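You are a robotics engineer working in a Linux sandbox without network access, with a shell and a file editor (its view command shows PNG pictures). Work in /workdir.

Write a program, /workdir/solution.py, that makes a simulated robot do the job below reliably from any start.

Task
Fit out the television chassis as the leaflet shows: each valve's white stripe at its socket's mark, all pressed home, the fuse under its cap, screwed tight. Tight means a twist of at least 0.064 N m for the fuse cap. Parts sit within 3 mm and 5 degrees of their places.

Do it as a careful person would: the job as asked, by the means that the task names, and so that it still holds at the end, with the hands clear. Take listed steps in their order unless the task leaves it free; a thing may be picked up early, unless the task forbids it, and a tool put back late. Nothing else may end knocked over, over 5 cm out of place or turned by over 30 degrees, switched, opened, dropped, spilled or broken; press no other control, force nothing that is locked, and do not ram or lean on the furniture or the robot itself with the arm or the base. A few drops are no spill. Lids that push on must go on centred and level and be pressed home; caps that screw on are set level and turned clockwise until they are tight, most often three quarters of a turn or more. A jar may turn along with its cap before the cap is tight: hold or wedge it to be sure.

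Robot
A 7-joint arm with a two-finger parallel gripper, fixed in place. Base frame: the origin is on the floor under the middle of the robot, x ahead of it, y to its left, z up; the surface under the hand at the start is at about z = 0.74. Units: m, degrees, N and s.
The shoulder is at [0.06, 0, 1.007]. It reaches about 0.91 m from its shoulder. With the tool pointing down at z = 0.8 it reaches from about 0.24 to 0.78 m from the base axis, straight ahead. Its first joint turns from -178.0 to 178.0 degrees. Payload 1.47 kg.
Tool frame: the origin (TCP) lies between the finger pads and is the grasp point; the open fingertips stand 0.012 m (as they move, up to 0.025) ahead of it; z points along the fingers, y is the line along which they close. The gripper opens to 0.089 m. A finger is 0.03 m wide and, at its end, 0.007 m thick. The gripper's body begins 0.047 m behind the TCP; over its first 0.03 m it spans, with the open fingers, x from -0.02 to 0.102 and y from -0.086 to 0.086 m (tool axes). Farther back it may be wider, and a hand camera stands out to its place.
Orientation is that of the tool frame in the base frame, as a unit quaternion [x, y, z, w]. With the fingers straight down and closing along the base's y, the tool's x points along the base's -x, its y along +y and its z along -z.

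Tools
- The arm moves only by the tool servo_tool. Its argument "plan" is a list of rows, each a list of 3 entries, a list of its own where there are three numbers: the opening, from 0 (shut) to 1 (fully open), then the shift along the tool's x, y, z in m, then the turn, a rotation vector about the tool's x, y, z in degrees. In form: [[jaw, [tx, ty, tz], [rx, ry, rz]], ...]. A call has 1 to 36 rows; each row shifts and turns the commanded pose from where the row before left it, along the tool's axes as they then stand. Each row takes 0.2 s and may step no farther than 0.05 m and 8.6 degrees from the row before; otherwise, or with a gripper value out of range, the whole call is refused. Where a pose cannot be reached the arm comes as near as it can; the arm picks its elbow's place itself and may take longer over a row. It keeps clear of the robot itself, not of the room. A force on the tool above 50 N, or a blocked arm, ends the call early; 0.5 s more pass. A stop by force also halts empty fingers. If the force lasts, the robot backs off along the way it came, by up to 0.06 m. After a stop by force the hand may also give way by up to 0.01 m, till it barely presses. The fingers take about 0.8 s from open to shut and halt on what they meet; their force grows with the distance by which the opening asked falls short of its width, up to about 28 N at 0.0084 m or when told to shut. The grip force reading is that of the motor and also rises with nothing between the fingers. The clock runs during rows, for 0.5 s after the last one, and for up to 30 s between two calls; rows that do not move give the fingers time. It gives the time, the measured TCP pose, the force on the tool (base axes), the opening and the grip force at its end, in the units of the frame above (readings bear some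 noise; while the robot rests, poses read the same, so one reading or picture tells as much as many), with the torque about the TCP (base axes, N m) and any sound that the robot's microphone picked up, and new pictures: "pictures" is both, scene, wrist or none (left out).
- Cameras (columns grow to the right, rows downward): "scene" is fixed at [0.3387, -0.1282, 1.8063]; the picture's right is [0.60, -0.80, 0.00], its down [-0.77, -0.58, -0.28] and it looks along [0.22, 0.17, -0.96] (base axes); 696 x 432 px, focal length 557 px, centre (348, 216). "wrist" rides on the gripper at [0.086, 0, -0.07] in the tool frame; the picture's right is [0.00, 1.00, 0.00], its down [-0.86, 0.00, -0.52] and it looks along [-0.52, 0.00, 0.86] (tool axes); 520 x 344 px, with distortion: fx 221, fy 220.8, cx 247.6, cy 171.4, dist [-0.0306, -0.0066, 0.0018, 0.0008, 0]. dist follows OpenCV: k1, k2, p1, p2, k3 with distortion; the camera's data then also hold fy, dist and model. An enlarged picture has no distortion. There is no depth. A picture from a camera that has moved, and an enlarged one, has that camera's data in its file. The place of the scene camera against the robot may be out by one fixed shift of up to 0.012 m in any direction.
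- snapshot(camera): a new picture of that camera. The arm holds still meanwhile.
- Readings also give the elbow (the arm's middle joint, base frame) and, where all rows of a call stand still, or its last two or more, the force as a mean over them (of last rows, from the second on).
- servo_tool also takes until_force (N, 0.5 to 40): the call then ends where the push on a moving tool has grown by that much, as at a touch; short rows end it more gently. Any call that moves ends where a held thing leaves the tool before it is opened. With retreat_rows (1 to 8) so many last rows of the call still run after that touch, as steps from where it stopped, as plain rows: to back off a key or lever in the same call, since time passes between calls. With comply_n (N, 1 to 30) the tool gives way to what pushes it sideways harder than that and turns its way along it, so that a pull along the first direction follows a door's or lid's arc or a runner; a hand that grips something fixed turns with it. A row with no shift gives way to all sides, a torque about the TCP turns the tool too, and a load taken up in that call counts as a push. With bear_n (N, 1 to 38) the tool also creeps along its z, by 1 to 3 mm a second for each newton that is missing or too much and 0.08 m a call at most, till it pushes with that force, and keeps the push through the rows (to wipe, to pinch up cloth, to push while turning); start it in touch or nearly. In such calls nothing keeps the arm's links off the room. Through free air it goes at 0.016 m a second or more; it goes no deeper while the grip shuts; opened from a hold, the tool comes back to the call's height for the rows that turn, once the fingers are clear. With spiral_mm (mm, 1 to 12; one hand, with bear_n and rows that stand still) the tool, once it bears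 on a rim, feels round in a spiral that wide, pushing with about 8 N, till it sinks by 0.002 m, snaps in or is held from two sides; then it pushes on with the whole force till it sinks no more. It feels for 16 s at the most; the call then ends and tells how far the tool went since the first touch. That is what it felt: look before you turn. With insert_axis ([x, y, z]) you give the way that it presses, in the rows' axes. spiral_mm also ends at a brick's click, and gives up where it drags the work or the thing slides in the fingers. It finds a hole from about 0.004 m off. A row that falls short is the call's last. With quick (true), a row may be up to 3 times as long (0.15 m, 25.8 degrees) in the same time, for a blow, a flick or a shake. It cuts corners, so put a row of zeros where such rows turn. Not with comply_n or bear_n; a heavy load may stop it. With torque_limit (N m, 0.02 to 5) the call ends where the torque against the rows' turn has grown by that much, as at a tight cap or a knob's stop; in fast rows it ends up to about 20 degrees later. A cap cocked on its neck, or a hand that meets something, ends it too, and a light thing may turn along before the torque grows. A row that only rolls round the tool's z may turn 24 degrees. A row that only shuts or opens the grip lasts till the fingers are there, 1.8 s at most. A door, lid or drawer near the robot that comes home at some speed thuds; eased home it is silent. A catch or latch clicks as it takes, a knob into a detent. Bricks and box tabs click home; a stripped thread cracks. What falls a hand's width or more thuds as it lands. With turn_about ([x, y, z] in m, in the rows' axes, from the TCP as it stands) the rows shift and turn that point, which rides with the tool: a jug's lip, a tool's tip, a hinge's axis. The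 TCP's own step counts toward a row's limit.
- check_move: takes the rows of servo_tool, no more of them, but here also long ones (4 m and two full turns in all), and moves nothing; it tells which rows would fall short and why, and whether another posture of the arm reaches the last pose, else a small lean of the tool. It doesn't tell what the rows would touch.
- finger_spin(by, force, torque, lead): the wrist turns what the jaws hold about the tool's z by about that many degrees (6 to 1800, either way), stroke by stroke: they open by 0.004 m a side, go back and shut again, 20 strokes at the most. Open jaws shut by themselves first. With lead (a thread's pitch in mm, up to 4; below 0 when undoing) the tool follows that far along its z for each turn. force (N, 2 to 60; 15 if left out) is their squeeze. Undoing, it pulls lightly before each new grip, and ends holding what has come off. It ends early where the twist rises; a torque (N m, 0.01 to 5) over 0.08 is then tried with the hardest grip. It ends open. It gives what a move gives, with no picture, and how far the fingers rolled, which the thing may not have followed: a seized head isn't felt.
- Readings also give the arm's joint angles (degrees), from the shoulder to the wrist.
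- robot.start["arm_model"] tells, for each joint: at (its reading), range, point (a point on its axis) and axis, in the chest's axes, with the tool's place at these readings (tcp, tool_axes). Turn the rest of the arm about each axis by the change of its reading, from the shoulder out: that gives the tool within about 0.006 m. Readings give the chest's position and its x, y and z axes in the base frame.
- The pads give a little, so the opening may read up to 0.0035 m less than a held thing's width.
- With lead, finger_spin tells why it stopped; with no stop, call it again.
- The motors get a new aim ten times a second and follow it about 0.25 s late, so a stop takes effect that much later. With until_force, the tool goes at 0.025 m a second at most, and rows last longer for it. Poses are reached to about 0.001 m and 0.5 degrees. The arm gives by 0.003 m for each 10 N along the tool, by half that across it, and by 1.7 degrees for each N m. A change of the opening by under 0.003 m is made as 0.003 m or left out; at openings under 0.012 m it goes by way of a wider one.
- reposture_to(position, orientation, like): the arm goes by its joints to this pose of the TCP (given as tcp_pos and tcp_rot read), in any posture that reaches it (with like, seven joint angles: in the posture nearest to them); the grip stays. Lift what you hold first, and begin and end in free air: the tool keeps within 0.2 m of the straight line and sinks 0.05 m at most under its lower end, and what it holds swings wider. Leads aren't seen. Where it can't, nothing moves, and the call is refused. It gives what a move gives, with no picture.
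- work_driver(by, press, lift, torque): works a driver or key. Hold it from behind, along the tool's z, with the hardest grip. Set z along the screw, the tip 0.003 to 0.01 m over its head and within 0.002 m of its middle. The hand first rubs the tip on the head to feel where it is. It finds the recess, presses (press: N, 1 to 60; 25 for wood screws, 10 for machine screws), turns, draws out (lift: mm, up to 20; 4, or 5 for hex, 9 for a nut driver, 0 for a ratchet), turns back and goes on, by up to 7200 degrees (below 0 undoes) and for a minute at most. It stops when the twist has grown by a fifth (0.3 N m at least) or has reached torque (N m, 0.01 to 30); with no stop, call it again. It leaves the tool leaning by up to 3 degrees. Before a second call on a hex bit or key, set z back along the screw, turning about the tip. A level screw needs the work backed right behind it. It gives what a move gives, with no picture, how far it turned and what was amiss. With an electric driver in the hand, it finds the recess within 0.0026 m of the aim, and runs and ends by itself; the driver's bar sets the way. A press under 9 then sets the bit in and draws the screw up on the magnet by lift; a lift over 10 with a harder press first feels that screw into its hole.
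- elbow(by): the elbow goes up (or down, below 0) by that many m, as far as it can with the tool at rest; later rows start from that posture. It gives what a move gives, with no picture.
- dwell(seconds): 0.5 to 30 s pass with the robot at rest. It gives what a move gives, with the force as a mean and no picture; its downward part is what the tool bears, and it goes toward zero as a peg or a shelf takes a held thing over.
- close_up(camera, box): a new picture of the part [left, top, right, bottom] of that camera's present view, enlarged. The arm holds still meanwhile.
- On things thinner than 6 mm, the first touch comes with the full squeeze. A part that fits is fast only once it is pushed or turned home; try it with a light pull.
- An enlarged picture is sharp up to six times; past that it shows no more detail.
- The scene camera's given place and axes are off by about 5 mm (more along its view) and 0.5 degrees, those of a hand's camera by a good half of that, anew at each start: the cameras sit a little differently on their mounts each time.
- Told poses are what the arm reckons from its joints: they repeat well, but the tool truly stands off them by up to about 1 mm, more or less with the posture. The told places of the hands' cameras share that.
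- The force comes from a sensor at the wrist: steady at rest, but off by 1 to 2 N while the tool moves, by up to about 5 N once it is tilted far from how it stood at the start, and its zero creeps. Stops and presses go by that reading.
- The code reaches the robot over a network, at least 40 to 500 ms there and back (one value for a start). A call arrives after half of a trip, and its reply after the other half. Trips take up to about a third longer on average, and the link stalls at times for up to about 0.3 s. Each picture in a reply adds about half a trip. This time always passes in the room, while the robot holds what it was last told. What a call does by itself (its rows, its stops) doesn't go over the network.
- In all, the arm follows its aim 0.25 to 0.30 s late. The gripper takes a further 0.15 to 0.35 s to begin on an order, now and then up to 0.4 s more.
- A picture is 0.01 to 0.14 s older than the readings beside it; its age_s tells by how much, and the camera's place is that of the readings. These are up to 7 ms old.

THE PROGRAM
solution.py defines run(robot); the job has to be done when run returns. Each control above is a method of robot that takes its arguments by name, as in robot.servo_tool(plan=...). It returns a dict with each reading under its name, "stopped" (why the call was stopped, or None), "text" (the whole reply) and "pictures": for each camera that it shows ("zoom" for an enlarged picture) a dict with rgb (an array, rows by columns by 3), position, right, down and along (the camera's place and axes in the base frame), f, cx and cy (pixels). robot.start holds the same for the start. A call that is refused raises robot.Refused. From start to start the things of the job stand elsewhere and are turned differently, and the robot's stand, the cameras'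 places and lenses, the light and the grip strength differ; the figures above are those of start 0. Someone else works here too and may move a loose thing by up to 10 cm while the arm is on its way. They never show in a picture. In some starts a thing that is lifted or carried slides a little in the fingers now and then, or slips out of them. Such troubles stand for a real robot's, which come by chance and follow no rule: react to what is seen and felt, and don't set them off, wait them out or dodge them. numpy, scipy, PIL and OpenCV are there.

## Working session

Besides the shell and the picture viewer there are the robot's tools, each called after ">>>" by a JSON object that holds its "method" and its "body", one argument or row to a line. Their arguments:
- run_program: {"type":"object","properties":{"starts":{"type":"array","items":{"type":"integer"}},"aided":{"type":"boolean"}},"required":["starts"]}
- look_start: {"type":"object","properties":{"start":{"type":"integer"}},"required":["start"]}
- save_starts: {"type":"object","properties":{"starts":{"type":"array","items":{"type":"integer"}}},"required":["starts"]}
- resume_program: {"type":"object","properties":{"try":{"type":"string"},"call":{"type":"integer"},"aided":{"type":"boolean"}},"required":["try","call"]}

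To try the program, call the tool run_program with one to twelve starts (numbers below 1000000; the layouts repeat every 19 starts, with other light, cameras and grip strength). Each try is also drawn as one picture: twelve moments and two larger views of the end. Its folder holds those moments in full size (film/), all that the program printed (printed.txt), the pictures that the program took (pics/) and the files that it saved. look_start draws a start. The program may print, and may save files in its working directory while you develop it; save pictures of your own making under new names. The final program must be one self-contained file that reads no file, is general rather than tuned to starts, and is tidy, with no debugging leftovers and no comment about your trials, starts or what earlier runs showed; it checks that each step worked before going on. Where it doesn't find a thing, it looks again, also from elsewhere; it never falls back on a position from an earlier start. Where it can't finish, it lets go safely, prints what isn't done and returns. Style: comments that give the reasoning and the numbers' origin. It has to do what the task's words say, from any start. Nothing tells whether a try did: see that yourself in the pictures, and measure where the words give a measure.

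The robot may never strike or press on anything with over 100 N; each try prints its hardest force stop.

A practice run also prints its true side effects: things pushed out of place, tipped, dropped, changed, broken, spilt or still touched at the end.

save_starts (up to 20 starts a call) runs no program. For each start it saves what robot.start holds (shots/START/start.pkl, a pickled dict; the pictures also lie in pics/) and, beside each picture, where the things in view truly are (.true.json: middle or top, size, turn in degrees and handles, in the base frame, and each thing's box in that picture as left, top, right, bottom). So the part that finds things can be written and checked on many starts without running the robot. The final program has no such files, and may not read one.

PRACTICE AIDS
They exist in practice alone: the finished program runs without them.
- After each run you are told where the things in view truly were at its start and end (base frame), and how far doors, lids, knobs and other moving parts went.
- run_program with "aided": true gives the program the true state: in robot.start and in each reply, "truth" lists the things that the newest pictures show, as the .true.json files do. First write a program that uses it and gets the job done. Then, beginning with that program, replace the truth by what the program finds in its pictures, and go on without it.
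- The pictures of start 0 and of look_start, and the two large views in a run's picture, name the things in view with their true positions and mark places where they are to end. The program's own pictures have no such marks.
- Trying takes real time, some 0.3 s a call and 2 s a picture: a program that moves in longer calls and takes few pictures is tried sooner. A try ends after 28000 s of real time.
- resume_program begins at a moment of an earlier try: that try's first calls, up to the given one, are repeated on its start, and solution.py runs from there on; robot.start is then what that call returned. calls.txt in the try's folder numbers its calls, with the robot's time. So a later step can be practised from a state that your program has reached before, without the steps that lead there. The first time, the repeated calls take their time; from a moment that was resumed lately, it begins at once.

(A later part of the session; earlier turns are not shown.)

```bash
cd /workdir; cat src/70_arm.py src/75_scout.py; cat dev/trace.py; cat dev/lg.sh
```

```text
# ---------------------------------------------------------------------------------------------
# The arm: moving, pressing and taking pictures
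# ---------------------------------------------------------------------------------------------

# How far the arm yields (m/N) outward, sideways and upward. Most of it is in the joints, so a
# push straight down would also shove the chassis, which slides at about 6 N.
GIVE = np.array([[0.6, 0, 0.32], [0, 0.8, 0], [0.32, 0, 0.65]]) * MM
# Pushes (N): to feel the ground, to enter a seat (a valve passes its mouth at 7), and the most
# that a push fit may need.
LIGHT, GENTLE, FIRM = 1.5, 9, 32


# A part in the hand, its width between the pads, its pose in the tool's frame, and the same as
# one picture makes it seem, which may be 3 mm off.
Load = collections.namedtuple("Load", "part width T seems")


class Arm:
    """The robot's calls in terms of poses. tool is the measured pose; aim is the commanded one,
    from which rows count; snapped tells whether a push fit was last heard to go in or out."""

    def __init__(self, robot, optics):
        self.robot, self.optics = robot, optics
        self.opening, self.load, self.snapped = FULL_OPENING, None, False
        self.read(robot.start)
        self.aim = self.tool
        self.kinematics = Kinematics(robot.start, self.tool)
        wrist = robot.start["pictures"]["wrist"]
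        axes = np.transpose([wrist["right"], wrist["down"], wrist["along"]])
        self.camera = inverse(self.tool) @ pose(axes, wrist["position"])
        self.f, self.centre = wrist["f"], np.array([wrist["cx"], wrist["cy"]])
        self.size = np.array(np.shape(wrist["rgb"])[1::-1])

    @property
    def hand(self):
        if self.load:
            return hand_for(self.load.width).holding(self.load.part.shape, self.load.T)
        return hand_for(self.opening)

    @property
    def held(self):
        """The part in the hand, where it now should be."""
        return part_at(self.load.part.kind, self.tool @ self.load.T)

    def read(self, reply):
        self.tool = pose(Rotation.from_quat(reply["tcp_rot"]).as_matrix(), reply["tcp_pos"])
        self.joints, self.width = np.array(reply["joint angles"]), reply["grip_width"]
        self.force = np.array(reply.get("mean force", reply["wrist_force"]))
        heard = reply.get("heard") or ""
        if "snap" in heard or "pop" in heard:
            self.snapped = heard.rfind("snap") > heard.rfind("pop")

    def holds(self, width):
        """The pads give by up to 3.5 mm; any other width means that something else is held."""
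        return -4 * MM < self.width - width < 2.5 * MM

    def check(self, reply, may_touch=False):
        """Take in a reply; True if the call ran to its end."""
        self.read(reply)
        if reply["stopped"]:
            self.aim = self.tool
        if self.load and self.width < self.load.width - 4 * MM:
            raise Trouble(f"the {self.load.part.kind.name} has left the fingers")
        if reply["stopped"] and not (may_touch and "force" in reply["stopped"]):
            raise Trouble(reply["stopped"])
        return not reply["stopped"]

    def slide(self, target, stride=0.015, **touch):
        """Go straight to a pose, and rest for two rows so that the force is read as a mean.
        Returns False if a touch ended it early."""
        change, jaw = inverse(self.aim) @ target, float(self.opening / FULL_OPENING)
        spin = rotation_vector(change[:3, :3])
        count = int(max(norm(change[:3, 3]) / stride, np.degrees(norm(spin)) / 6)) + 1
        rows = [[jaw, (rotation(-k * spin / count) @ change[:3, 3] / count).tolist(),
                 np.degrees(spin / count).tolist()] for k in range(count)]
        rows += [[jaw, [0, 0, 0], [0, 0, 0]]] * 2
        self.aim = target
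        return all(self.check(self.robot.servo_tool(plan=rows[first:first + 36], **touch), touch)
                   for first in range(0, len(rows), 36))

    def approach(self, target):
        """Go close to things, slowly. Returns how far short of the target something was
        touched, or 0."""
        free = self.slide(target, until_force=5)
        short = norm(self.tool[:3, 3] - target[:3, 3])
        if free and short > 4 * MM:
            self.aim = self.tool
            raise Trouble("the arm falls short")
        return 0 if free else short

    def grip(self, opening):
        self.opening = opening
        row = [float(opening / FULL_OPENING), [0, 0, 0], [0, 0, 0]]
        self.read(self.robot.servo_tool(plan=[row]))

    def rest(self, seconds=0.6):
        self.check(self.robot.dwell(seconds=seconds))

    def hop(self, joints, target=None, splits=3):
        """Go straight in the joints to a posture; target is its exact pose, if that matters.
        A way that is refused is gone in halves, and a short piece of it in rows."""
        target = self.kinematics.forward(joints[None])[0][0] if target is None else target
        try:
            reply = self.robot.reposture_to(
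                position=target[:3, 3].tolist(), like=joints.tolist(),
                orientation=Rotation.from_matrix(target[:3, :3]).as_quat().tolist())
        except self.robot.Refused:
            if splits and np.abs(joints - self.joints).max() > 15:
                self.hop((self.joints + joints) / 2, None, splits - 1)
                self.hop(joints, target, splits - 1)
            else:
                self.slide(target)
        else:
            self.aim = target
            self.check(reply)

    def spin(self, degrees):
        """Turn the cap in the hand along its thread, whose pitch is 2 mm. Returns whether it
        came tight. Tight is 0.064 N m; half as much again allows for the wrist's noise."""
        reply = self.robot.finger_spin(by=degrees, force=25, lead=2 * int(np.sign(degrees)),
                                       torque=0.1 if degrees > 0 else 0.5)
        self.read(reply)
        self.aim = self.tool
        return "twist" in (reply["stopped"] or "")

    def press(self, goal, push, rim=np.inf):
        """Lower the tool toward goal till it bears push or a snap is heard, then take the load
        off again. Returns the height above goal that it came down to.

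        Each step adds 3 N and lets most of the sideways force go, so the part centres itself on
        chamfers. Higher up than rim it pushes gently.
        """
        def step(move):
            upright = rotation(0.7 * rotation_vector(goal[:3, :3] @ self.tool[:3, :3].T))
            self.slide(pose(upright @ self.aim[:3, :3], self.aim[:3, 3] + move))
            return self.force - zero

        outward = turn(Z, azimuth(goal[:3, 3] - self.kinematics.shoulder))
        give, zero, load = outward @ GIVE @ outward.T, self.force, np.zeros(3)
        self.snapped = False
        for _ in range(50):
            height = self.tool[2, 3] - goal[2, 3]
            if (load[2] > (push if height < rim else min(push, GENTLE)) or self.snapped
                    or height < -6 * MM):
                break
            if load[2] > 1:
                load = step(give @ (load * [0.8, 0.8, 0] - min(3, push) * Z))
            else:
                load = step(give @ (load * [0.7, 0.7, 0]) - 1.4 * MM * Z)
        for _ in range(4):
            if load[2] > 2.5:
                self.aim = pose(goal[:3, :3], self.aim[:3, 3])
                load = step(give @ (0.8 * load))
        return height

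    def picture(self, place, radius):
        """An enlarged picture of what lies within a radius of a place."""
        local = apply(inverse(self.tool @ self.camera), place)[0]
        centre = self.centre + self.f * local[:2] / max(local[2], 0.02)
        half = max(self.f * radius / max(local[2], 0.02), self.size[1] / 12) * np.array([1.5, 1])
        low = np.clip(centre - half, 0, self.size - 24)
        box = np.r_[low, np.clip(centre + half, low + 24, self.size)].astype(int)
        picture = self.robot.close_up(camera="wrist", box=box.tolist())["pictures"]["zoom"]
        return View(picture, self.optics, hand_for(round(self.width, 3)).fingers.placed(self.tool))


# ---------------------------------------------------------------------------------------------
# Getting about the bench and looking at things
# ---------------------------------------------------------------------------------------------

def toward(heading_, tilt):
    """The direction that leans from the vertical by tilt toward that heading."""
    return turn(Z, heading_) @ turn(Y, tilt) @ Z


class Scout:
    def __init__(self, arm, bench, planner):
        self.arm, self.bench, self.planner = arm, bench, planner
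        self.views = []  # of the part that was last inspected

    def withdraw(self, room=None):
        """Rise straight up till the hand, and what it holds, are well clear."""
        arm = self.arm
        clear, _ = self.planner.way_out(arm.aim, arm.joints, room or self.planner.room(), arm.hand)
        if norm(clear[:3, 3] - arm.aim[:3, 3]) > 6 * MM:
            arm.slide(clear)

    def travel(self, target, joints):
        arm, room = self.arm, self.planner.room()
        self.withdraw(room)
        for rises in range(3):
            route = self.planner.route(arm.joints, joints, room, arm.hand)
            if route:
                break
            if rises == 2:
                raise Trouble("no free way for the arm")
            arm.slide(shift(0.04 * Z) @ arm.aim)
            arm.aim = arm.tool
        for posture in route[:-1]:
            arm.hop(posture)
        arm.hop(joints, target)
        arm.rest()  # the arm lags, and a picture is older than the pose told with it

    def hover(self, tool, joints):
        """Go to where the way in to a tool pose begins."""
        self.travel(*self.planner.way_out(tool, joints, self.planner.room(), self.arm.hand))

    def look(self, place, wishes, radius, distances=(0.2, 0.24, 0.29), part=None, facing=None):
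        """Views of a place from about these directions, as far as the arm can get there."""
        arm, views = self.arm, []
        self.withdraw()
        for wish in wishes:
            found = self.planner.viewpoint(place, wish, radius, distances, arm.camera, arm.joints,
                                           part, facing)
            if not found:
                continue
            try:
                self.travel(*found)
            except Trouble:
                continue  # the other views have to do
            if arm.opening < FULL_OPENING:  # open fingers hide least
                arm.grip(FULL_OPENING)
            views.append(arm.picture(place, radius))
        return views

    def find_chassis(self):
        """Find the chassis from high up, and return views of it from all round."""
        bench = self.bench
        for x, y in ((0.55, 0), (0.55, 0.3), (0.55, -0.3), (0.4, 0), (0.4, 0.4), (0.4, -0.4)):
            bench.chassis = None
            for view in self.look(np.array([x, y, 0.78]), [Z], 0.3, (0.44, 0.48), facing=0):
                T = bench.spot_chassis(view, (0.766, 0.786, 0.806))  # the table is at about 0.74
                bench.chassis = T if T is None else Body(CHASSIS, T)
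            if not bench.chassis:
                continue
            views = []
            for facing, tilt in ((0, -16), (0, 24), (90, 10), (150, -6), (0, -30), (-90, 10), (-150, -6)):
                views += self.look(bench.chassis.middle + [0.02, -0.02, 0.01],
                                   [toward(facing, -tilt)], 0.085, (0.25, 0.29), facing=facing)
            if bench.calibrate(views) > 0.45:
                return views
        raise Trouble("the chassis is not in sight")

    def sweep(self, wish):
        """Overlapping views of the whole bench."""
        middle, views = self.bench.chassis.middle * [1, 1, 0] + self.bench.table.middle * Z, []
        for row, x in enumerate((-0.16, 0.02, 0.18)):
            for y in np.linspace(-0.5, 0.46, 7)[::1 - row % 2 * 2]:
                place = middle + [x, y, 0]
                views += self.look(place, [wish], 0.16, (0.36, 0.4), facing=azimuth(place) / 2)
        return views

    def survey(self):
        """Build the model of the bench."""
        bench = self.bench
        close, views = self.find_chassis(), []
        for wish in (Z, toward(90, 20), toward(-90, 20)):
            views += self.sweep(wish)
            if not bench.mat:  # more views of the chassis tell the camera's mount better
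                spots = apply(bench.chassis.T, grid((-0.06, 0.06), (-0.12, 0, 0.06), [0]))
                bench.calibrate(close + [view for view in views if view.shows(spots).sum() > 1])
            if bench.find_fixtures(views):
                bench.find_bare_ground(views)
                return self.collect(views)
        raise Trouble("mat, rack, block or leaflet are not in sight")

    def collect(self, views, centre=None, radius=None):
        """Add the missing parts that these views show, each after a close look."""
        bench = self.bench
        known = list(bench.parts)
        leads = bench.find_parts(views, centre, radius)
        gone = [part for part in sorted(set(bench.parts) - set(known), key=lambda part: part.middle[1])
                if not self.inspect(part) and part.rating > 0.5]
        for part in gone if centre is None else ():  # clearly seen before, so it has been moved
            if bench.missing(part.kind):
                self.search_round(part.middle)
        holes = [part_at(FUSE, shift(hole)) for hole in apply(bench.block.T, FUSE_HOLES * MM)]
        holes.sort(key=lambda fuse: -bench.refine(part_at(FUSE, fuse.T), views).rating)
        for lead in itertools.islice(filter(bench.might_be_new, holes + leads), 12):
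            self.inspect(lead)

    def inspect(self, part):
        """Look closely at the place of a part. Returns the part as found there, or None.
        The ends of a part tell which way round it is, so a lying one is seen from both."""
        for _ in range(2):
            if abs(part.axis[2]) > 0.9:
                first, tilts = azimuth(-part.middle), ((0, 42), (120, 36), (240, 36))
            else:
                first, tilts = azimuth(part.axis), ((0, 42), (90, 0), (180, 42))
            self.views = self.look(part.middle, [toward(first + side, tilt) for side, tilt in tilts],
                                   part.kind.size + 0.022, part=part)
            if len(self.views) < 2:
                return part if part in self.bench.parts else None
            before, part = part, self.bench.recognise(part, self.views)
            if part is None:
                return None
            if norm(part.middle - before.middle) < 0.015 and abs(part.axis @ before.axis) > 0.8:
                break
        return part

    def search_round(self, place):
        """Look for missing parts within 16 cm of a place; others move things by up to 10 cm."""
        place, views = place * [1, 1, 0] + self.bench.table.middle * Z, []
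        for step in [0 * X, *0.08 * heading(np.arange(45, 360, 90))]:
            views += self.look(place + step, [Z], 0.13, (0.3, 0.34, 0.38))
        self.collect(views, place, 0.16)

    def search(self, kind, place):
        """Look for a missing part round the place where it last was, then everywhere."""
        if place is not None:
            self.search_round(place)
        for wish in (Z, toward(90, 25), toward(-90, 25)):
            if self.bench.missing(kind):
                self.collect(self.sweep(wish))

    def read_stripe(self, valve_):
        """How far the stripe of a standing valve, just inspected, lies off its -x; None if it
        cannot be seen. Seen within 25 degrees of head-on, it is measured to a degree."""
        others, views = self.bench.solids(valve_), list(self.views)
        spare = list(azimuth(-valve_.middle) + np.array([180, 60, -60, 150, -150, 90, -90]))
        while True:
            stripe = find_stripe(valve_, views, others)
            if not spare or stripe and stripe[1] < 25:
                return stripe and stripe[0]
            side = spare.pop(0)
            if stripe:
                side, spare = azimuth(-valve_.T[:3, 0]) + stripe[0], []
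            views += self.look(valve_.T[:3, 3] + 0.015 * Z, [toward(side, 45)], 0.04, part=valve_)


# ---- development trace (not part of the final program)
import time as _time, pickle as _pickle, traceback as _tb
np.set_printoptions(suppress=True, linewidth=200, precision=1)
class _Proxy:
    def __init__(s, robot):
        s._r = robot; s.start = robot.start; s.Refused = robot.Refused; s.calls = 0; s.pics = 0; s.clock = 0; s.truth = {}; s.last = {}; s.newest = []
    def __getattr__(s, name):
        f = getattr(s._r, name)
        def call(**kw):
            s.calls += 1
            try: r = f(**kw)
            except s.Refused as e: _log('   REFUSED', name, e); raise
            s.clock = r.get('clock', s.clock); s.last = r
            if name == 'close_up':
                s.pics += 1; r['pictures']['zoom']['n'] = s.pics; s.newest = r.get('truth') or []
            if name == 'finger_spin': _log('   spin', kw, r['text'][-420:].replace('\n', ' | '))
            if r.get('heard') or r.get('stopped'): _log('   !', name, r.get('heard'), r.get('stopped'), r.get('wrist_force'))
            return r
        return call
_P = None; _J = None; _F = None; _T0 = _time.time(); _S = []
def _log(*a):
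    _F.write('%4d %4d %4d %4d ' % (_time.time() - _T0, _P.clock, _P.calls, _P.pics) + ' '.join(str(x) for x in a) + '\n'); _F.flush()
_NAME = {'tall valve': TALL, 'short valve': SHORT, 'fat valve': FAT, 'screening can': CAN, 'valve top cap': TOP_CAP, 'fuse cap': FUSE_CAP, 'round knob': KNOB, 'cartridge fuse': FUSE, 'voltage selector': SELECTOR}
def _d(p):
    if p is None: return 'None'
    return '%s(%.1f,%.1f,%.1f|t%.0f a%.0f r%.2f)' % (p.kind.name, *p.middle * 1e3, angle(p.axis, Z), azimuth(p.axis if abs(p.axis[2]) < .999 else p.T[:3, 0]), p.rating)
def _t(p):
    if p is None: return ''
    c = [x for x in _P.newest if _NAME.get(x['name']) is p.kind]
    if not c: return 'T-'
    x = min(c, key=lambda x: norm(p.middle - x['centre']))
    return 'T%s t%s y%s' % ((np.array(x['centre']) - p.middle) * 1e3, x['tilt'], x['yaw'])
def _state(tag, **extra):
    b = _J.bench
    _S.append(dict(tag=tag, calls=_P.calls, pics=_P.pics, mount=b.optics.mount.copy(), grey=b.optics.grey.copy(), colours=b.optics.colours.copy(), bare=b.bare,
        fixtures={k: getattr(b, k).T.copy() for k in ('chassis', 'table', 'mat', 'rack', 'block', 'leaflet') if getattr(b, k)},
        parts=[(p.kind.name, p.T.copy(), p.seat, p.keyed) for p in b.parts], joints=_J.arm.joints, tool=_J.arm.tool, truth=_P.newest, **extra))
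    return 's%d' % (len(_S) - 1)
_PICS = {}
def _wrap(cls, name, before=None, after=None):
    f = getattr(cls, name)
    def g(self, *a, **k):
        t = _time.time(); n = before(self, *a, **k) if before else None
        r = f(self, *a, **k)
        if after: after(self, r, n, _time.time() - t, *a, **k)
        return r
    setattr(cls, name, g)
def _m(m):
    if m.cost == np.inf: return 'NONE ' + _d(m.part)
    a = m.part.T @ m.grip; c = m.target @ m.grip; b = _J.bench; G = {id(b.table): 'table', id(b.rack): 'rack', id(b.chassis): 'chassis'}
    return '%s -> %s %s t%.0f %s w%.0f cost %.2f pitch %.0f tilt %.0f/%.0f roll %.0f %s %s' % (_d(m.part), G.get(id(m.aim.ground)), m.aim.seat, angle(m.target[:3, 2], Z), m.target[:3, 3] * 1e3, m.width * 1e3, m.cost, angle(m.grip[:3, 2], -Z), angle(a[:3, 2], -Z), angle(c[:3, 2], -Z), abs(90 - angle(a[:3, 1], Z)), m.pick_joints.astype(int), m.place_joints.astype(int))
_wrap(View, '__init__', after=lambda s, r, n, t, picture, optics, in_front: (setattr(s, 'n', picture.get('n')), _PICS.__setitem__(s.n, (_J.arm.tool, _J.arm.width, _P.newest))))
_wrap(Bench, 'calibrate', after=lambda s, r, n, t, views: _log('calibrate', len(views), 'sup %.2f' % r, s.chassis.T[:3, 3] * 1e3, '%.2f' % azimuth(s.chassis.T[:3, 0]), s.optics.mount[:3] * 1e3, np.degrees(s.optics.mount[3:]) * 10))
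_wrap(Bench, 'find_fixtures', after=lambda s, r, n, t, views: _log('fixtures', r, [(f.middle * 1e3).astype(int).tolist() for f in s.fixtures]))
_wrap(Scout, 'collect', lambda s, views, *a: _log('collect', _state('collect', views=[v.n for v in views], args=a)), lambda s, r, n, t, *a: _log('collected; missing', [k.name for k in KINDS if s.bench.missing(k)]))
_wrap(Bench, 'recognise', lambda s, part, views: (_d(part), _state('recognise', views=[v.n for v in views], part=(part.kind.name, part.T.copy()))), lambda s, r, n, t, part, views: _log(' recognise', n[1], len(views), n[0], '=>', _d(r), _t(r)))
_wrap(Scout, 'read_stripe', after=lambda s, r, n, t, v: _log(' stripe', r if r is None else 'yaw %.1f' % wrap(azimuth(v.T[:3, 0]) + r - 90), _t(v)))
_wrap(Planner, 'next_move', lambda s, part, *a: _state('plan', part=(part.kind.name, part.T.copy())), lambda s, r, n, t, *a: _log('plan', n, _m(r), '%.1fs' % t))
_wrap(Planner, 'shove', after=lambda s, r, n, t, p: _log('shove', _d(p), r and (r[0][:3, 3] * 1e3, angle(r[0][:3, 2], -Z), r[1], r[2] * 1e3)))
_wrap(Job, 'pick', lambda s, m: (m.part.middle, _state('pick', part=(m.part.kind.name, m.part.T.copy()), grip=m.grip)), lambda s, r, n, t, m: _log(' picked', n[1], 'w %.1f' % (s.arm.width * 1e3), 'corr', (m.part.middle - n[0]) * 1e3))
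def _held(s): return s.arm.held
_wrap(Job, 'has_slid', lambda s: _state('slid', part=(s.arm.load[0].kind.name, s.arm.tool @ s.arm.load.T), seems=s.arm.load.seems), lambda s, r, n, t: _log(' slid', n, r, _d(_held(s)), _t(_held(s))))
_wrap(Job, 'locate_chassis', lambda s, v: (s.bench.chassis.T, _state('chassis', views=[x.n for x in v])), lambda s, r, n, t, v: _log(' chassis', n[1], (s.bench.chassis.T - n[0])[:3, 3] * 1e3, s.bench.chassis.T[:3, 3] * 1e3, '%.2f' % azimuth(s.bench.chassis.T[:3, 0])))
_wrap(Job, 'seat_error', lambda s, p, seat: _state('seat', part=(p.kind.name, p.T.copy()), seat=seat), lambda s, r, n, t, p, seat: _log(' seat', n, r and '%.1f %.1f %.1f %.1f' % (r[0] * 1e3, r[1] * 1e3, r[2], r[3]), _d(p), _t(p)))
_PRESS = None
def _slid(s, r, n, t, *a, **k):
    if _PRESS is not None: _PRESS[2].append('%.1f:%.0f' % ((s.tool[2, 3] - _PRESS[0][2, 3]) * 1e3, s.force[2] - _PRESS[1][2])); _PRESS[3].append(norm((s.force - _PRESS[1])[:2]))
def _press0(s, goal, *a):
    global _PRESS
    _PRESS = (goal, s.force, [], [0])
def _press1(s, r, n, t, goal, *a):
    global _PRESS
    _log(' press', ' '.join(_PRESS[2]), 'lat %.1f' % max(_PRESS[3]), 'off', (s.tool - goal)[:2, 3] * 1e3); _PRESS = None
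_wrap(Arm, 'slide', after=_slid); _wrap(Arm, 'press', _press0, _press1)
def _hop(s, r, n, t, joints, *a):
    if np.abs(s.joints - joints).max() > 20 or norm(s.tool[:3, 3] - s.aim[:3, 3]) > .004: _log('   hop off', joints.astype(int), s.joints.astype(int), (s.tool - s.aim)[:3, 3] * 1e3)
_wrap(Arm, 'hop', after=_hop)
_wrap(Arm, 'approach', after=lambda s, r, n, t, T: (norm((s.tool - T)[:3, 3]) > .0012 or np.degrees(norm(rotation_vector(s.tool[:3, :3].T @ T[:3, :3]))) > .8) and _log('   approach off', (s.tool - T)[:3, 3] * 1e3, np.degrees(rotation_vector(s.tool[:3, :3].T @ T[:3, :3]))))
_wrap(Planner, 'viewpoint', after=lambda s, r, n, t, place, wish, *a: r is None and _log('   no viewpoint', place * 1e3, wish))
_init = Trouble.__init__; _TR = []
def _trouble(s, *a):
    global _PRESS
    _init(s, *a); _TR.append(a[0][:40]); _log('TROUBLE', _state('trouble'), *a, _PRESS and ' '.join(_PRESS[2]) or ''); _PRESS = None
Trouble.__init__ = _trouble
def run(robot):
    global _P, _J, _F
    _F = open('log.txt', 'w'); _P = _Proxy(robot); _J = Job(_P)
    try: _J.run()
    except BaseException: _log(_tb.format_exc()); print(_tb.format_exc()[-900:])
    print('troubles:', '; '.join(_TR)[:400])
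    _state('end'); _pickle.dump((_S, _PICS, {k: v for k, v in robot.start.items() if k != 'pictures'}), open('states.pkl', 'wb'))
    import resource; print('mem %d MB' % (resource.getrusage(resource.RUSAGE_SELF).ru_maxrss / 1024), end=' ')
    print('real %d s, clock %d, calls %d, pics %d, undone %d' % (_time.time() - _T0, _P.clock, _P.calls, _P.pics, len(_J.undone())))
#!/bin/sh
# lg.sh RUN_START [pattern] [before] [after]: context round troubles
f=runs/$(echo $1 | sed 's/_/_start/')/log.txt
grep -n -B${3:-3} -A${4:-0} -- "${2:-TROUBLE}" $f | sed -E 's/^([0-9]+)[-:] *[0-9]+ +[0-9]+ +[0-9]+ +([0-9]+)/\1 p\2/; s/  +/ /g' | cut -c1-${W:-230}
```

>>> {"method": "run_program", "body": {
  "starts": [3,13,0,1,2],
  "aided": true
}}

```text
start 3: the program ran to its end; ended at 2561 s after 1867 calls; force stops 0; side effects: none; picture: runs/021_start3/film.png
truly, at the start (base frame, m): cartridge fuse middle [0.687, -0.26, 0.764], turned -90.0 degrees; short valve middle [0.496, 0.31, 0.783], turned -90.0 degrees; short valve middle [0.528, 0.435, 0.762], turned 74.0 degrees; short valve middle [0.624, 0.31, 0.783], turned -30.0 degrees; short valve middle [0.475, 0.464, 0.758], turned 80.0 degrees; tall valve middle [0.56, 0.31, 0.794], turned -140.0 degrees; tall valve middle [0.626, 0.459, 0.759], turned 11.0 degrees; fat valve middle [0.748, 0.405, 0.758], turned -2.0 degrees; screening can middle [0.545, -0.203, 0.767], turned -178.0 degrees; screening can middle [0.579, -0.306, 0.764], turned -90.0 degrees; screening can middle [0.707, 0.022, 0.767], turned -39.0 degrees; screening can middle [0.676, -0.134, 0.767], turned -105.0 degrees; valve top cap middle [0.763, -0.194, 0.748], turned -23.0 degrees; round knob middle [0.614, -0.214, 0.757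], turned -113.0 degrees; round knob middle [0.666, -0.304, 0.749], turned 144.0 degrees; voltage selector middle [0.726, -0.278, 0.755], turned -84.0 degrees
truly, at the end (base frame, m): short valve middle [0.564, -0.067, 0.818], turned -90.0 degrees; short valve middle [0.564, 0.135, 0.818], turned -89.0 degrees; short valve middle [0.564, -0.001, 0.819], turned -90.0 degrees; short valve middle [0.564, 0.067, 0.819], turned -90.0 degrees; tall valve middle [0.632, -0.067, 0.83], turned -90.0 degrees; tall valve middle [0.632, -0.001, 0.83], turned -90.0 degrees; fat valve middle [0.632, 0.085, 0.834], turned -89.0 degrees; screening can middle [0.564, -0.067, 0.821], turned -1.0 degrees; screening can middle [0.564, 0.135, 0.821], turned -34.0 degrees; screening can middle [0.564, 0.067, 0.822], turned 18.0 degrees; screening can middle [0.564, -0.001, 0.821], turned 29.0 degrees; valve top cap middle [0.633, 0.085, 0.883], turned -8.0 degrees; round knob middle [0.5, -0.06, 0.798], turned -49.0 degrees; round knob middle [0.5, 0.015, 0.798], turned -12.0 degrees; voltage selector middle [0.5, 0.135, 0.8], turned 90.0 degrees; fuse cap middle [0.511, 0.21, 0.811], turned -71.0 degrees
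troubles: 
mem 573 MB real 1248 s, clock 2561, calls 1867, pics 381, undone 0

start 13: the program ran to its end; ended at 2332 s after 1710 calls; force stops 0; side effects: none; picture: runs/021_start13/film.png
truly, at the start (base frame, m): short valve middle [0.402, 0.324, 0.754], turned 27.0 degrees; short valve middle [0.515, 0.469, 0.754], turned 2.0 degrees; short valve middle [0.624, 0.31, 0.783], turned -30.0 degrees; short valve middle [0.47, 0.424, 0.762], turned -99.0 degrees; tall valve middle [0.56, 0.31, 0.794], turned -140.0 degrees; tall valve middle [0.612, 0.529, 0.755], turned -93.0 degrees; fat valve middle [0.688, 0.464, 0.76], turned 123.0 degrees; screening can middle [0.562, -0.137, 0.784], turned -90.0 degrees; screening can middle [0.335, -0.117, 0.76], turned -12.0 degrees; screening can middle [0.703, -0.077, 0.767], turned 177.0 degrees; screening can middle [0.697, -0.137, 0.784], turned -90.0 degrees; valve top cap middle [0.692, -0.197, 0.756], turned -90.0 degrees; round knob middle [0.54, -0.274, 0.757], turned 37.0 degrees; round knob middle [0.617, -0.189, 0.757], turned -26.0 degrees; voltage selector middle [0.69, -0.31, 0.749], turned 139.0 degrees; fuse cap middle [0.492, -0.277, 0.759], turned 92.0 degrees
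truly, at the end (base frame, m): short valve middle [0.564, -0.001, 0.819], turned -90.0 degrees; short valve middle [0.564, 0.135, 0.818], turned -90.0 degrees; short valve middle [0.564, -0.067, 0.819], turned -90.0 degrees; short valve middle [0.564, 0.067, 0.819], turned -89.0 degrees; tall valve middle [0.632, -0.067, 0.83], turned -90.0 degrees; tall valve middle [0.632, -0.001, 0.83], turned -90.0 degrees; fat valve middle [0.632, 0.085, 0.834], turned -90.0 degrees; screening can middle [0.564, -0.067, 0.821], turned -2.0 degrees; screening can middle [0.564, 0.067, 0.821], turned -13.0 degrees; screening can middle [0.564, 0.135, 0.821], turned 44.0 degrees; screening can middle [0.564, -0.001, 0.821], turned -71.0 degrees; valve top cap middle [0.632, 0.085, 0.882], turned -17.0 degrees; round knob middle [0.5, -0.06, 0.798], turned 52.0 degrees; round knob middle [0.5, 0.015, 0.798], turned -4.0 degrees; voltage selector middle [0.5, 0.135, 0.8], turned 90.0 degrees; fuse cap middle [0.511, 0.21, 0.811], turned 140.0 degrees
troubles: 
mem 613 MB real 1123 s, clock 2332, calls 1710, pics 363, undone 0

start 0: the program ran to its end; ended at 2921 s after 1932 calls; force stops 0; side effects: none; picture: runs/021_start0/film.png
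truly, at the start (base frame, m): short valve middle [0.496, 0.31, 0.783], turned -90.0 degrees; short valve middle [0.574, 0.433, 0.762], turned -145.0 degrees; short valve middle [0.624, 0.31, 0.783], turned -30.0 degrees; short valve middle [0.393, 0.407, 0.754], turned -1.0 degrees; tall valve middle [0.575, 0.258, 0.789], turned -75.0 degrees; tall valve middle [0.624, 0.38, 0.794], turned -90.0 degrees; fat valve middle [0.668, 0.47, 0.761], turned -174.0 degrees; screening can middle [0.535, -0.203, 0.767], turned 125.0 degrees; screening can middle [0.639, -0.215, 0.767], turned 175.0 degrees; screening can middle [0.707, -0.056, 0.767], turned 168.0 degrees; screening can middle [0.706, 0.113, 0.767], turned 164.0 degrees; valve top cap middle [0.742, -0.185, 0.749], turned 81.0 degrees; round knob middle [0.594, -0.153, 0.757], turned 156.0 degrees; round knob middle [0.538, -0.286, 0.757], turned -55.0 degrees; voltage selector middle [0.725, -0.304, 0.751], turned 88.0 degrees; fuse cap middle [0.481, -0.246, 0.759], turned 72.0 degrees
truly, at the end (base frame, m): short valve middle [0.563, -0.067, 0.819], turned -90.0 degrees; short valve middle [0.563, 0.135, 0.819], turned -91.0 degrees; short valve middle [0.563, -0.001, 0.818], turned -90.0 degrees; short valve middle [0.563, 0.067, 0.819], turned -90.0 degrees; tall valve middle [0.632, -0.067, 0.83], turned -90.0 degrees; tall valve middle [0.632, -0.001, 0.83], turned -90.0 degrees; fat valve middle [0.631, 0.085, 0.834], turned -90.0 degrees; screening can middle [0.564, -0.067, 0.821], turned 31.0 degrees; screening can middle [0.564, -0.001, 0.821], turned -11.0 degrees; screening can middle [0.564, 0.067, 0.821], turned 53.0 degrees; screening can middle [0.564, 0.135, 0.821], turned 55.0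 degrees; valve top cap middle [0.632, 0.085, 0.882], turned 40.0 degrees; round knob middle [0.5, -0.06, 0.798], turned 150.0 degrees; round knob middle [0.5, 0.015, 0.798], turned -20.0 degrees; voltage selector middle [0.5, 0.135, 0.8], turned 90.0 degrees; fuse cap middle [0.511, 0.21, 0.811], turned 133.0 degrees
troubles: the voltage selector does not find its s
mem 592 MB real 1359 s, clock 2920, calls 1932, pics 372, undone 0

start 1: the program ran to its end; ended at 2156 s after 1608 calls; force stops 0; side effects: none; picture: runs/021_start1/film.png
truly, at the start (base frame, m): short valve middle [0.496, 0.31, 0.783], turned -90.0 degrees; short valve middle [0.56, 0.38, 0.783], turned -90.0 degrees; short valve middle [0.624, 0.31, 0.783], turned -30.0 degrees; short valve middle [0.496, 0.38, 0.783], turned -90.0 degrees; tall valve middle [0.56, 0.31, 0.794], turned -140.0 degrees; tall valve middle [0.594, 0.436, 0.792], turned -20.0 degrees; fat valve middle [0.665, 0.462, 0.759], turned 89.0 degrees; screening can middle [0.512, -0.32, 0.763], turned -142.0 degrees; screening can middle [0.597, -0.195, 0.767], turned 167.0 degrees; screening can middle [0.632, -0.137, 0.784], turned -90.0 degrees; screening can middle [0.697, -0.137, 0.784], turned -90.0 degrees; valve top cap middle [0.705, -0.181, 0.756], turned -139.0 degrees; round knob middle [0.634, -0.308, 0.749], turned -85.0 degrees; round knob middle [0.514, -0.135, 0.757], turned 95.0 degrees; voltage selector middle [0.451, -0.121, 0.753], turned -152.0 degrees; fuse cap middle [0.47, -0.321, 0.751], turned -5.0 degrees
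truly, at the end (base frame, m): short valve middle [0.564, -0.067, 0.818], turned -90.0 degrees; short valve middle [0.564, 0.067, 0.819], turned -90.0 degrees; short valve middle [0.564, 0.135, 0.819], turned -89.0 degrees; short valve middle [0.564, -0.001, 0.818], turned -89.0 degrees; tall valve middle [0.632, -0.067, 0.83], turned -90.0 degrees; tall valve middle [0.632, -0.001, 0.83], turned -89.0 degrees; fat valve middle [0.632, 0.085, 0.834], turned -90.0 degrees; screening can middle [0.564, 0.135, 0.821], turned -118.0 degrees; screening can middle [0.564, 0.067, 0.821], turned 0.0 degrees; screening can middle [0.564, -0.067, 0.821], turned -139.0 degrees; screening can middle [0.564, -0.001, 0.821], turned -73.0 degrees; valve top cap middle [0.632, 0.085, 0.882], turned -76.0 degrees; round knob middle [0.5, 0.015, 0.798], turned 1.0 degrees; round knob middle [0.5, -0.06, 0.798], turned 62.0 degrees; voltage selector middle [0.5, 0.135, 0.8], turned 90.0 degrees; fuse cap middle [0.511, 0.21, 0.811], turned 65.0 degrees
troubles: the tall valve is not right in its seat
mem 495 MB real 1043 s, clock 2155, calls 1608, pics 332, undone 0

start 2: the program ran to its end; ended at 3220 s after 1777 calls; force stops 0; side effects: none; picture: runs/021_start2/film.png
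truly, at the start (base frame, m): cartridge fuse middle [0.687, -0.36, 0.764], turned -90.0 degrees; short valve middle [0.496, 0.21, 0.783], turned -90.0 degrees; short valve middle [0.574, 0.332, 0.762], turned 83.0 degrees; short valve middle [0.624, 0.21, 0.783], turned -30.0 degrees; short valve middle [0.473, 0.407, 0.754], turned -52.0 degrees; tall valve middle [0.56, 0.21, 0.794], turned -140.0 degrees; tall valve middle [0.626, 0.328, 0.792], turned 87.0 degrees; fat valve middle [0.757, 0.229, 0.758], turned -9.0 degrees; screening can middle [0.482, -0.231, 0.767], turned 162.0 degrees; screening can middle [0.604, -0.316, 0.767], turned 69.0 degrees; screening can middle [0.632, -0.237, 0.784], turned -90.0 degrees; screening can middle [0.705, -0.17, 0.767], turned 140.0 degrees; valve top cap middle [0.709, -0.307, 0.756], turned 2.0 degrees; round knob middle [0.683, -0.405, 0.753], turned 4.0 degrees; round knob middle [0.462, -0.35, 0.757], turned -81.0 degrees; voltage selector middle [0.566, -0.382, 0.755], turned 165.0 degrees
truly, at the end (base frame, m): short valve middle [0.563, -0.167, 0.819], turned -89.0 degrees; short valve middle [0.564, 0.035, 0.819], turned -90.0 degrees; short valve middle [0.563, -0.101, 0.818], turned -90.0 degrees; short valve middle [0.563, -0.033, 0.819], turned -89.0 degrees; tall valve middle [0.632, -0.167, 0.83], turned -90.0 degrees; tall valve middle [0.631, -0.101, 0.83], turned -90.0 degrees; fat valve middle [0.631, -0.015, 0.834], turned -90.0 degrees; screening can middle [0.564, -0.101, 0.821], turned -57.0 degrees; screening can middle [0.564, -0.033, 0.821], turned -27.0 degrees; screening can middle [0.564, -0.167, 0.821], turned -21.0 degrees; screening can middle [0.564, 0.035, 0.821], turned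 120.0 degrees; valve top cap middle [0.632, -0.015, 0.882], turned 23.0 degrees; round knob middle [0.5, -0.085, 0.798], turned 25.0 degrees; round knob middle [0.5, -0.16, 0.798], turned -53.0 degrees; voltage selector middle [0.5, 0.035, 0.8], turned 90.0 degrees; fuse cap middle [0.511, 0.11, 0.811], turned 96.0 degrees
troubles: the fingers met something on the way to ; the voltage selector has swung round in ; the voltage selector has swung round in 
mem 582 MB real 1348 s, clock 3218, calls 1777, pics 380, undone 0
```

```bash
cd /workdir; for r in 021_0 021_1 021_2; do echo == $r; dev/lg.sh $r TROUBLE 8 2; done
```

```text
== 021_0
247 p313 press 12.0:1 11.7:5 11.6:9 11.4:10 11.5:0 lat 2.0 off [0.9 3.1]
248 p313 press 11.7:3 11.4:8 7.6:4 7.5:5 7.3:7 6.4:9 6.4:1 lat 3.9 off [-1.5 -0.5]
249 p313 press 12.0:4 11.6:7 9.8:5 8.8:5 8.0:5 7.1:8 6.6:11 6.7:1 lat 4.2 off [ 3.6 -0.5]
250 p313 press 8.6:2 8.7:7 8.2:10 8.3:0 lat 1.8 off [ 0.7 -3.7]
251 p313 press 12.3:3 12.4:7 12.3:10 12.3:1 lat 1.1 off [0.8 1.1]
252 p313 press 11.6:3 11.6:5 11.5:9 11.5:13 11.6:-0 lat 1.9 off [3.1 0.5]
253 p313 press 11.4:3 11.4:8 11.2:12 11.4:0 lat 1.9 off [-2. -1.1]
254 p313 press 11.9:5 11.9:10 12.0:1 lat 3.5 off [ 1.9 -0. ]
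255 p313 TROUBLE s181 the voltage selector does not find its seat 
256 p313 press 11.0:0 8.9:-0 8.0:-0 7.1:0 5.0:0 3.8:0 2.6:0 1.2:0 -0.1:2 lat 0.3 off [0.6 0. ]
257 p316 recognise s182 3 voltage selector(364.1,-304.1,754.2|t90 a-58 r0.72) => voltage selector(361.9,-301.5,753.7|t90 a-57 r0.70) T[0.1 0.5 0.3] t90 y123.0
== 021_1
37 p98 picked s28 w 28.8 corr [0. 0. 0.]
38 p99 slid s29 False tall valve(632.0,-1.1,865.7|t0 a-0 r0.00) T[ 0. 0.1 -1.7] t0 y-84.0
39 p100 chassis s30 [0.6 0.1 0. ] [566.7 77.9 785.8] -0.05
40 p101 slid s31 False tall valve(632.2,-1.2,845.8|t0 a-0 r0.00) T[ 0.8 0.2 -0.8] t0 y-84.0
41 p101 ! servo_tool snap None [3.0, 0.3, 13.7]
42 p101 press 12.3:0 11.2:1 9.8:2 8.9:4 8.9:5 7.0:4 6.7:6 6.3:9 6.0:10 5.3:12 4.8:13 4.8:15 4.5:16 4.1:18 0.2:15 0.3:6 0.4:2 lat 3.2 off [0.3 0.4]
43 p104 chassis s33 [-0.8 -0.2 0. ] [565.9 77.7 785.8] -0.08
44 p104 seat s32 0.1 -0.4 0.6 6.4 tall valve(631.9,-1.5,830.0|t1 a6 r0.62) T[1.1 0.5 0. ] t1 y-84.0
45 p104 TROUBLE s34 the tall valve is not right in its seat 
46 p107 recognise s35 3 tall valve(631.9,-1.5,830.0|t1 a6 r0.62) => tall valve(632.1,-1.6,829.5|t0 a19 r0.56) T[0.9 0.6 0.5] t1 y-84.0
47 p107 stripe yaw -84.1 T[0.9 0.6 0.5] t1 y-84.0
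== 021_2
141 p206 ! servo_tool snap None [2.6, -1.0, 16.0]
142 p206 press 11.4:-0 10.3:-0 8.2:0 7.1:-0 6.1:-0 4.0:0 3.1:0 2.0:0 0.1:0 0.1:2 0.0:5 0.0:7 -0.1:10 -0.1:12 -0.2:14 -0.4:17 -1.5:17 -1.5:5 -1.5:2 lat 2.7 off [ 1. -0.1]
143 p209 chassis s108 [ 0.3 -0. 0. ] [566. -22.4 785.1] -0.26
144 p209 seat s107 0.2 -0.4 0.5 0.0 screening can(563.4,-167.5,821.7|t0 a5 r0.66) T[ 0.6 0.5 -0.7] t0 y-21.0
145 p212 recognise s109 3 screening can(481.2,-231.3,766.8|t90 a0 r0.76) => screening can(480.2,-231.5,766.8|t90 a1 r0.73) T[1.8 0.5 0.2] t90 y170.0
146 p212 plan s110 screening can(480.2,-231.5,766.8|t90 a1 r0.73) -> table None t0 [ 331.1 -312.2 740.1] w38 cost 3.40 pitch 75 tilt 16/75 roll 5 [-27 28 0 108 -3 58 -26] [ -66 66 0 64 26 120 -159] 0.8s
147 p213 ! servo_tool None stopped in row 4: the force on the tool changed by as much as was asked; the commanded pose now lies on the row's line, as far along as the tool got [-0.2, 0.0, 0.3]
148 p213 approach off [ 0. -1.1 13.2] [0.1 0.2 0.2]
149 p213 TROUBLE s112 the fingers met something on the way to the screening can 
150 p216 recognise s113 3 screening can(480.2,-231.5,766.8|t90 a1 r0.73) => screening can(481.0,-231.2,766.8|t90 a0 r0.79) T[1. 0.2 0.2] t90 y170.0
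151 p216 plan s114 screening can(481.0,-231.2,766.8|t90 a0 r0.79) -> table None t0 [ 331.1 -312.2 740.1] w38 cost 3.78 pitch 60 tilt 33/60 roll 15 [-28 43 0 84 -2 85 -31] [ -64 52 0 80 22 103 -161] 0.5s
--
209 p280 slid s160 False voltage selector(527.2,289.4,788.2|t90 a120 r0.00) T[-0.2 0.6 -0.2] t90 y-150.0
210 p281 slid s161 False voltage selector(527.1,289.4,776.2|t90 a120 r0.00) T[-0.1 0.6 -0.2] t90 y-150.0
211 p281 press 5.9:0 3.6:0 2.8:0 1.6:0 0.3:0 -0.8:0 -0.8:4 -0.9:0 lat 2.0 off [-0. -0.7]
212 p284 recognise s162 3 voltage selector(527.3,289.6,769.1|t90 a120 r0.65) => voltage selector(525.7,289.7,769.1|t90 a120 r0.71) T[ 0.3 0.3 -1.1] t90 y-150.0
213 p284 plan s163 voltage selector(525.7,289.7,769.1|t90 a120 r0.71) -> chassis 0 t0 [499.4 35. 796.1] w28 cost 5.56 pitch 15 tilt 75/15 roll 0 [ 57 60 0 77 -59 96 142] [ 3 19 0 114 1 61 3] 2.0s
214 p286 picked s164 w 27.9 corr [0. 0. 0.]
215 p287 slid s165 False voltage selector(499.9,34.9,866.1|t0 a180 r0.00) T[-0.9 0.1 -1.1] t0 y-90.0
216 p288 chassis s166 [0.7 0.4 0. ] [565.9 -21.8 785.1] 0.23
217 p289 TROUBLE s168 the voltage selector has swung round in the fingers 
218 p289 press 10.8:0 8.5:0 7.9:0 6.7:0 4.5:0 3.5:0 2.7:0 0.4:0 0.2:3 0.5:2 lat 0.6 off [0. 0.1]
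219 p292 recognise s169 3 voltage selector(525.9,290.1,769.3|t90 a120 r0.71) => voltage selector(525.0,290.5,769.1|t90 a120 r0.73) T[-0. 0.5 -1.1] t90 y-150.0
220 p292 plan s170 voltage selector(525.0,290.5,769.1|t90 a120 r0.73) -> chassis 0 t0 [499.7 34.9 796.1] w28 cost 8.56 pitch 15 tilt 75/15 roll 0 [ 58 60 0 77 -59 96 142] [ 3 19 0 114 1 61 3] 3.4s
221 p294 picked s171 w 27.9 corr [0. 0. 0.]
222 p295 slid s172 False voltage selector(499.8,34.8,866.6|t0 a0 r0.00) T[-1.8 0.2 -0.6] t1 y-90.0
223 p296 chassis s173 [-0.2 0. 0. ] [565.7 -21.8 785.1] 0.21
224 p297 TROUBLE s175 the voltage selector has swung round in the fingers 
225 p297 press 11.5:0 9.3:0 8.3:0 7.3:0 5.1:0 4.2:0 2.0:0 0.9:-0 0.3:2 lat 0.7 off [-0.4 0.6]
226 p300 recognise s176 3 voltage selector(524.6,291.0,769.9|t90 a120 r0.73) => voltage selector(524.5,290.3,769.1|t90 a119 r0.72) T[ 0.5 0.7 -1.1] t90 y-151.0
```

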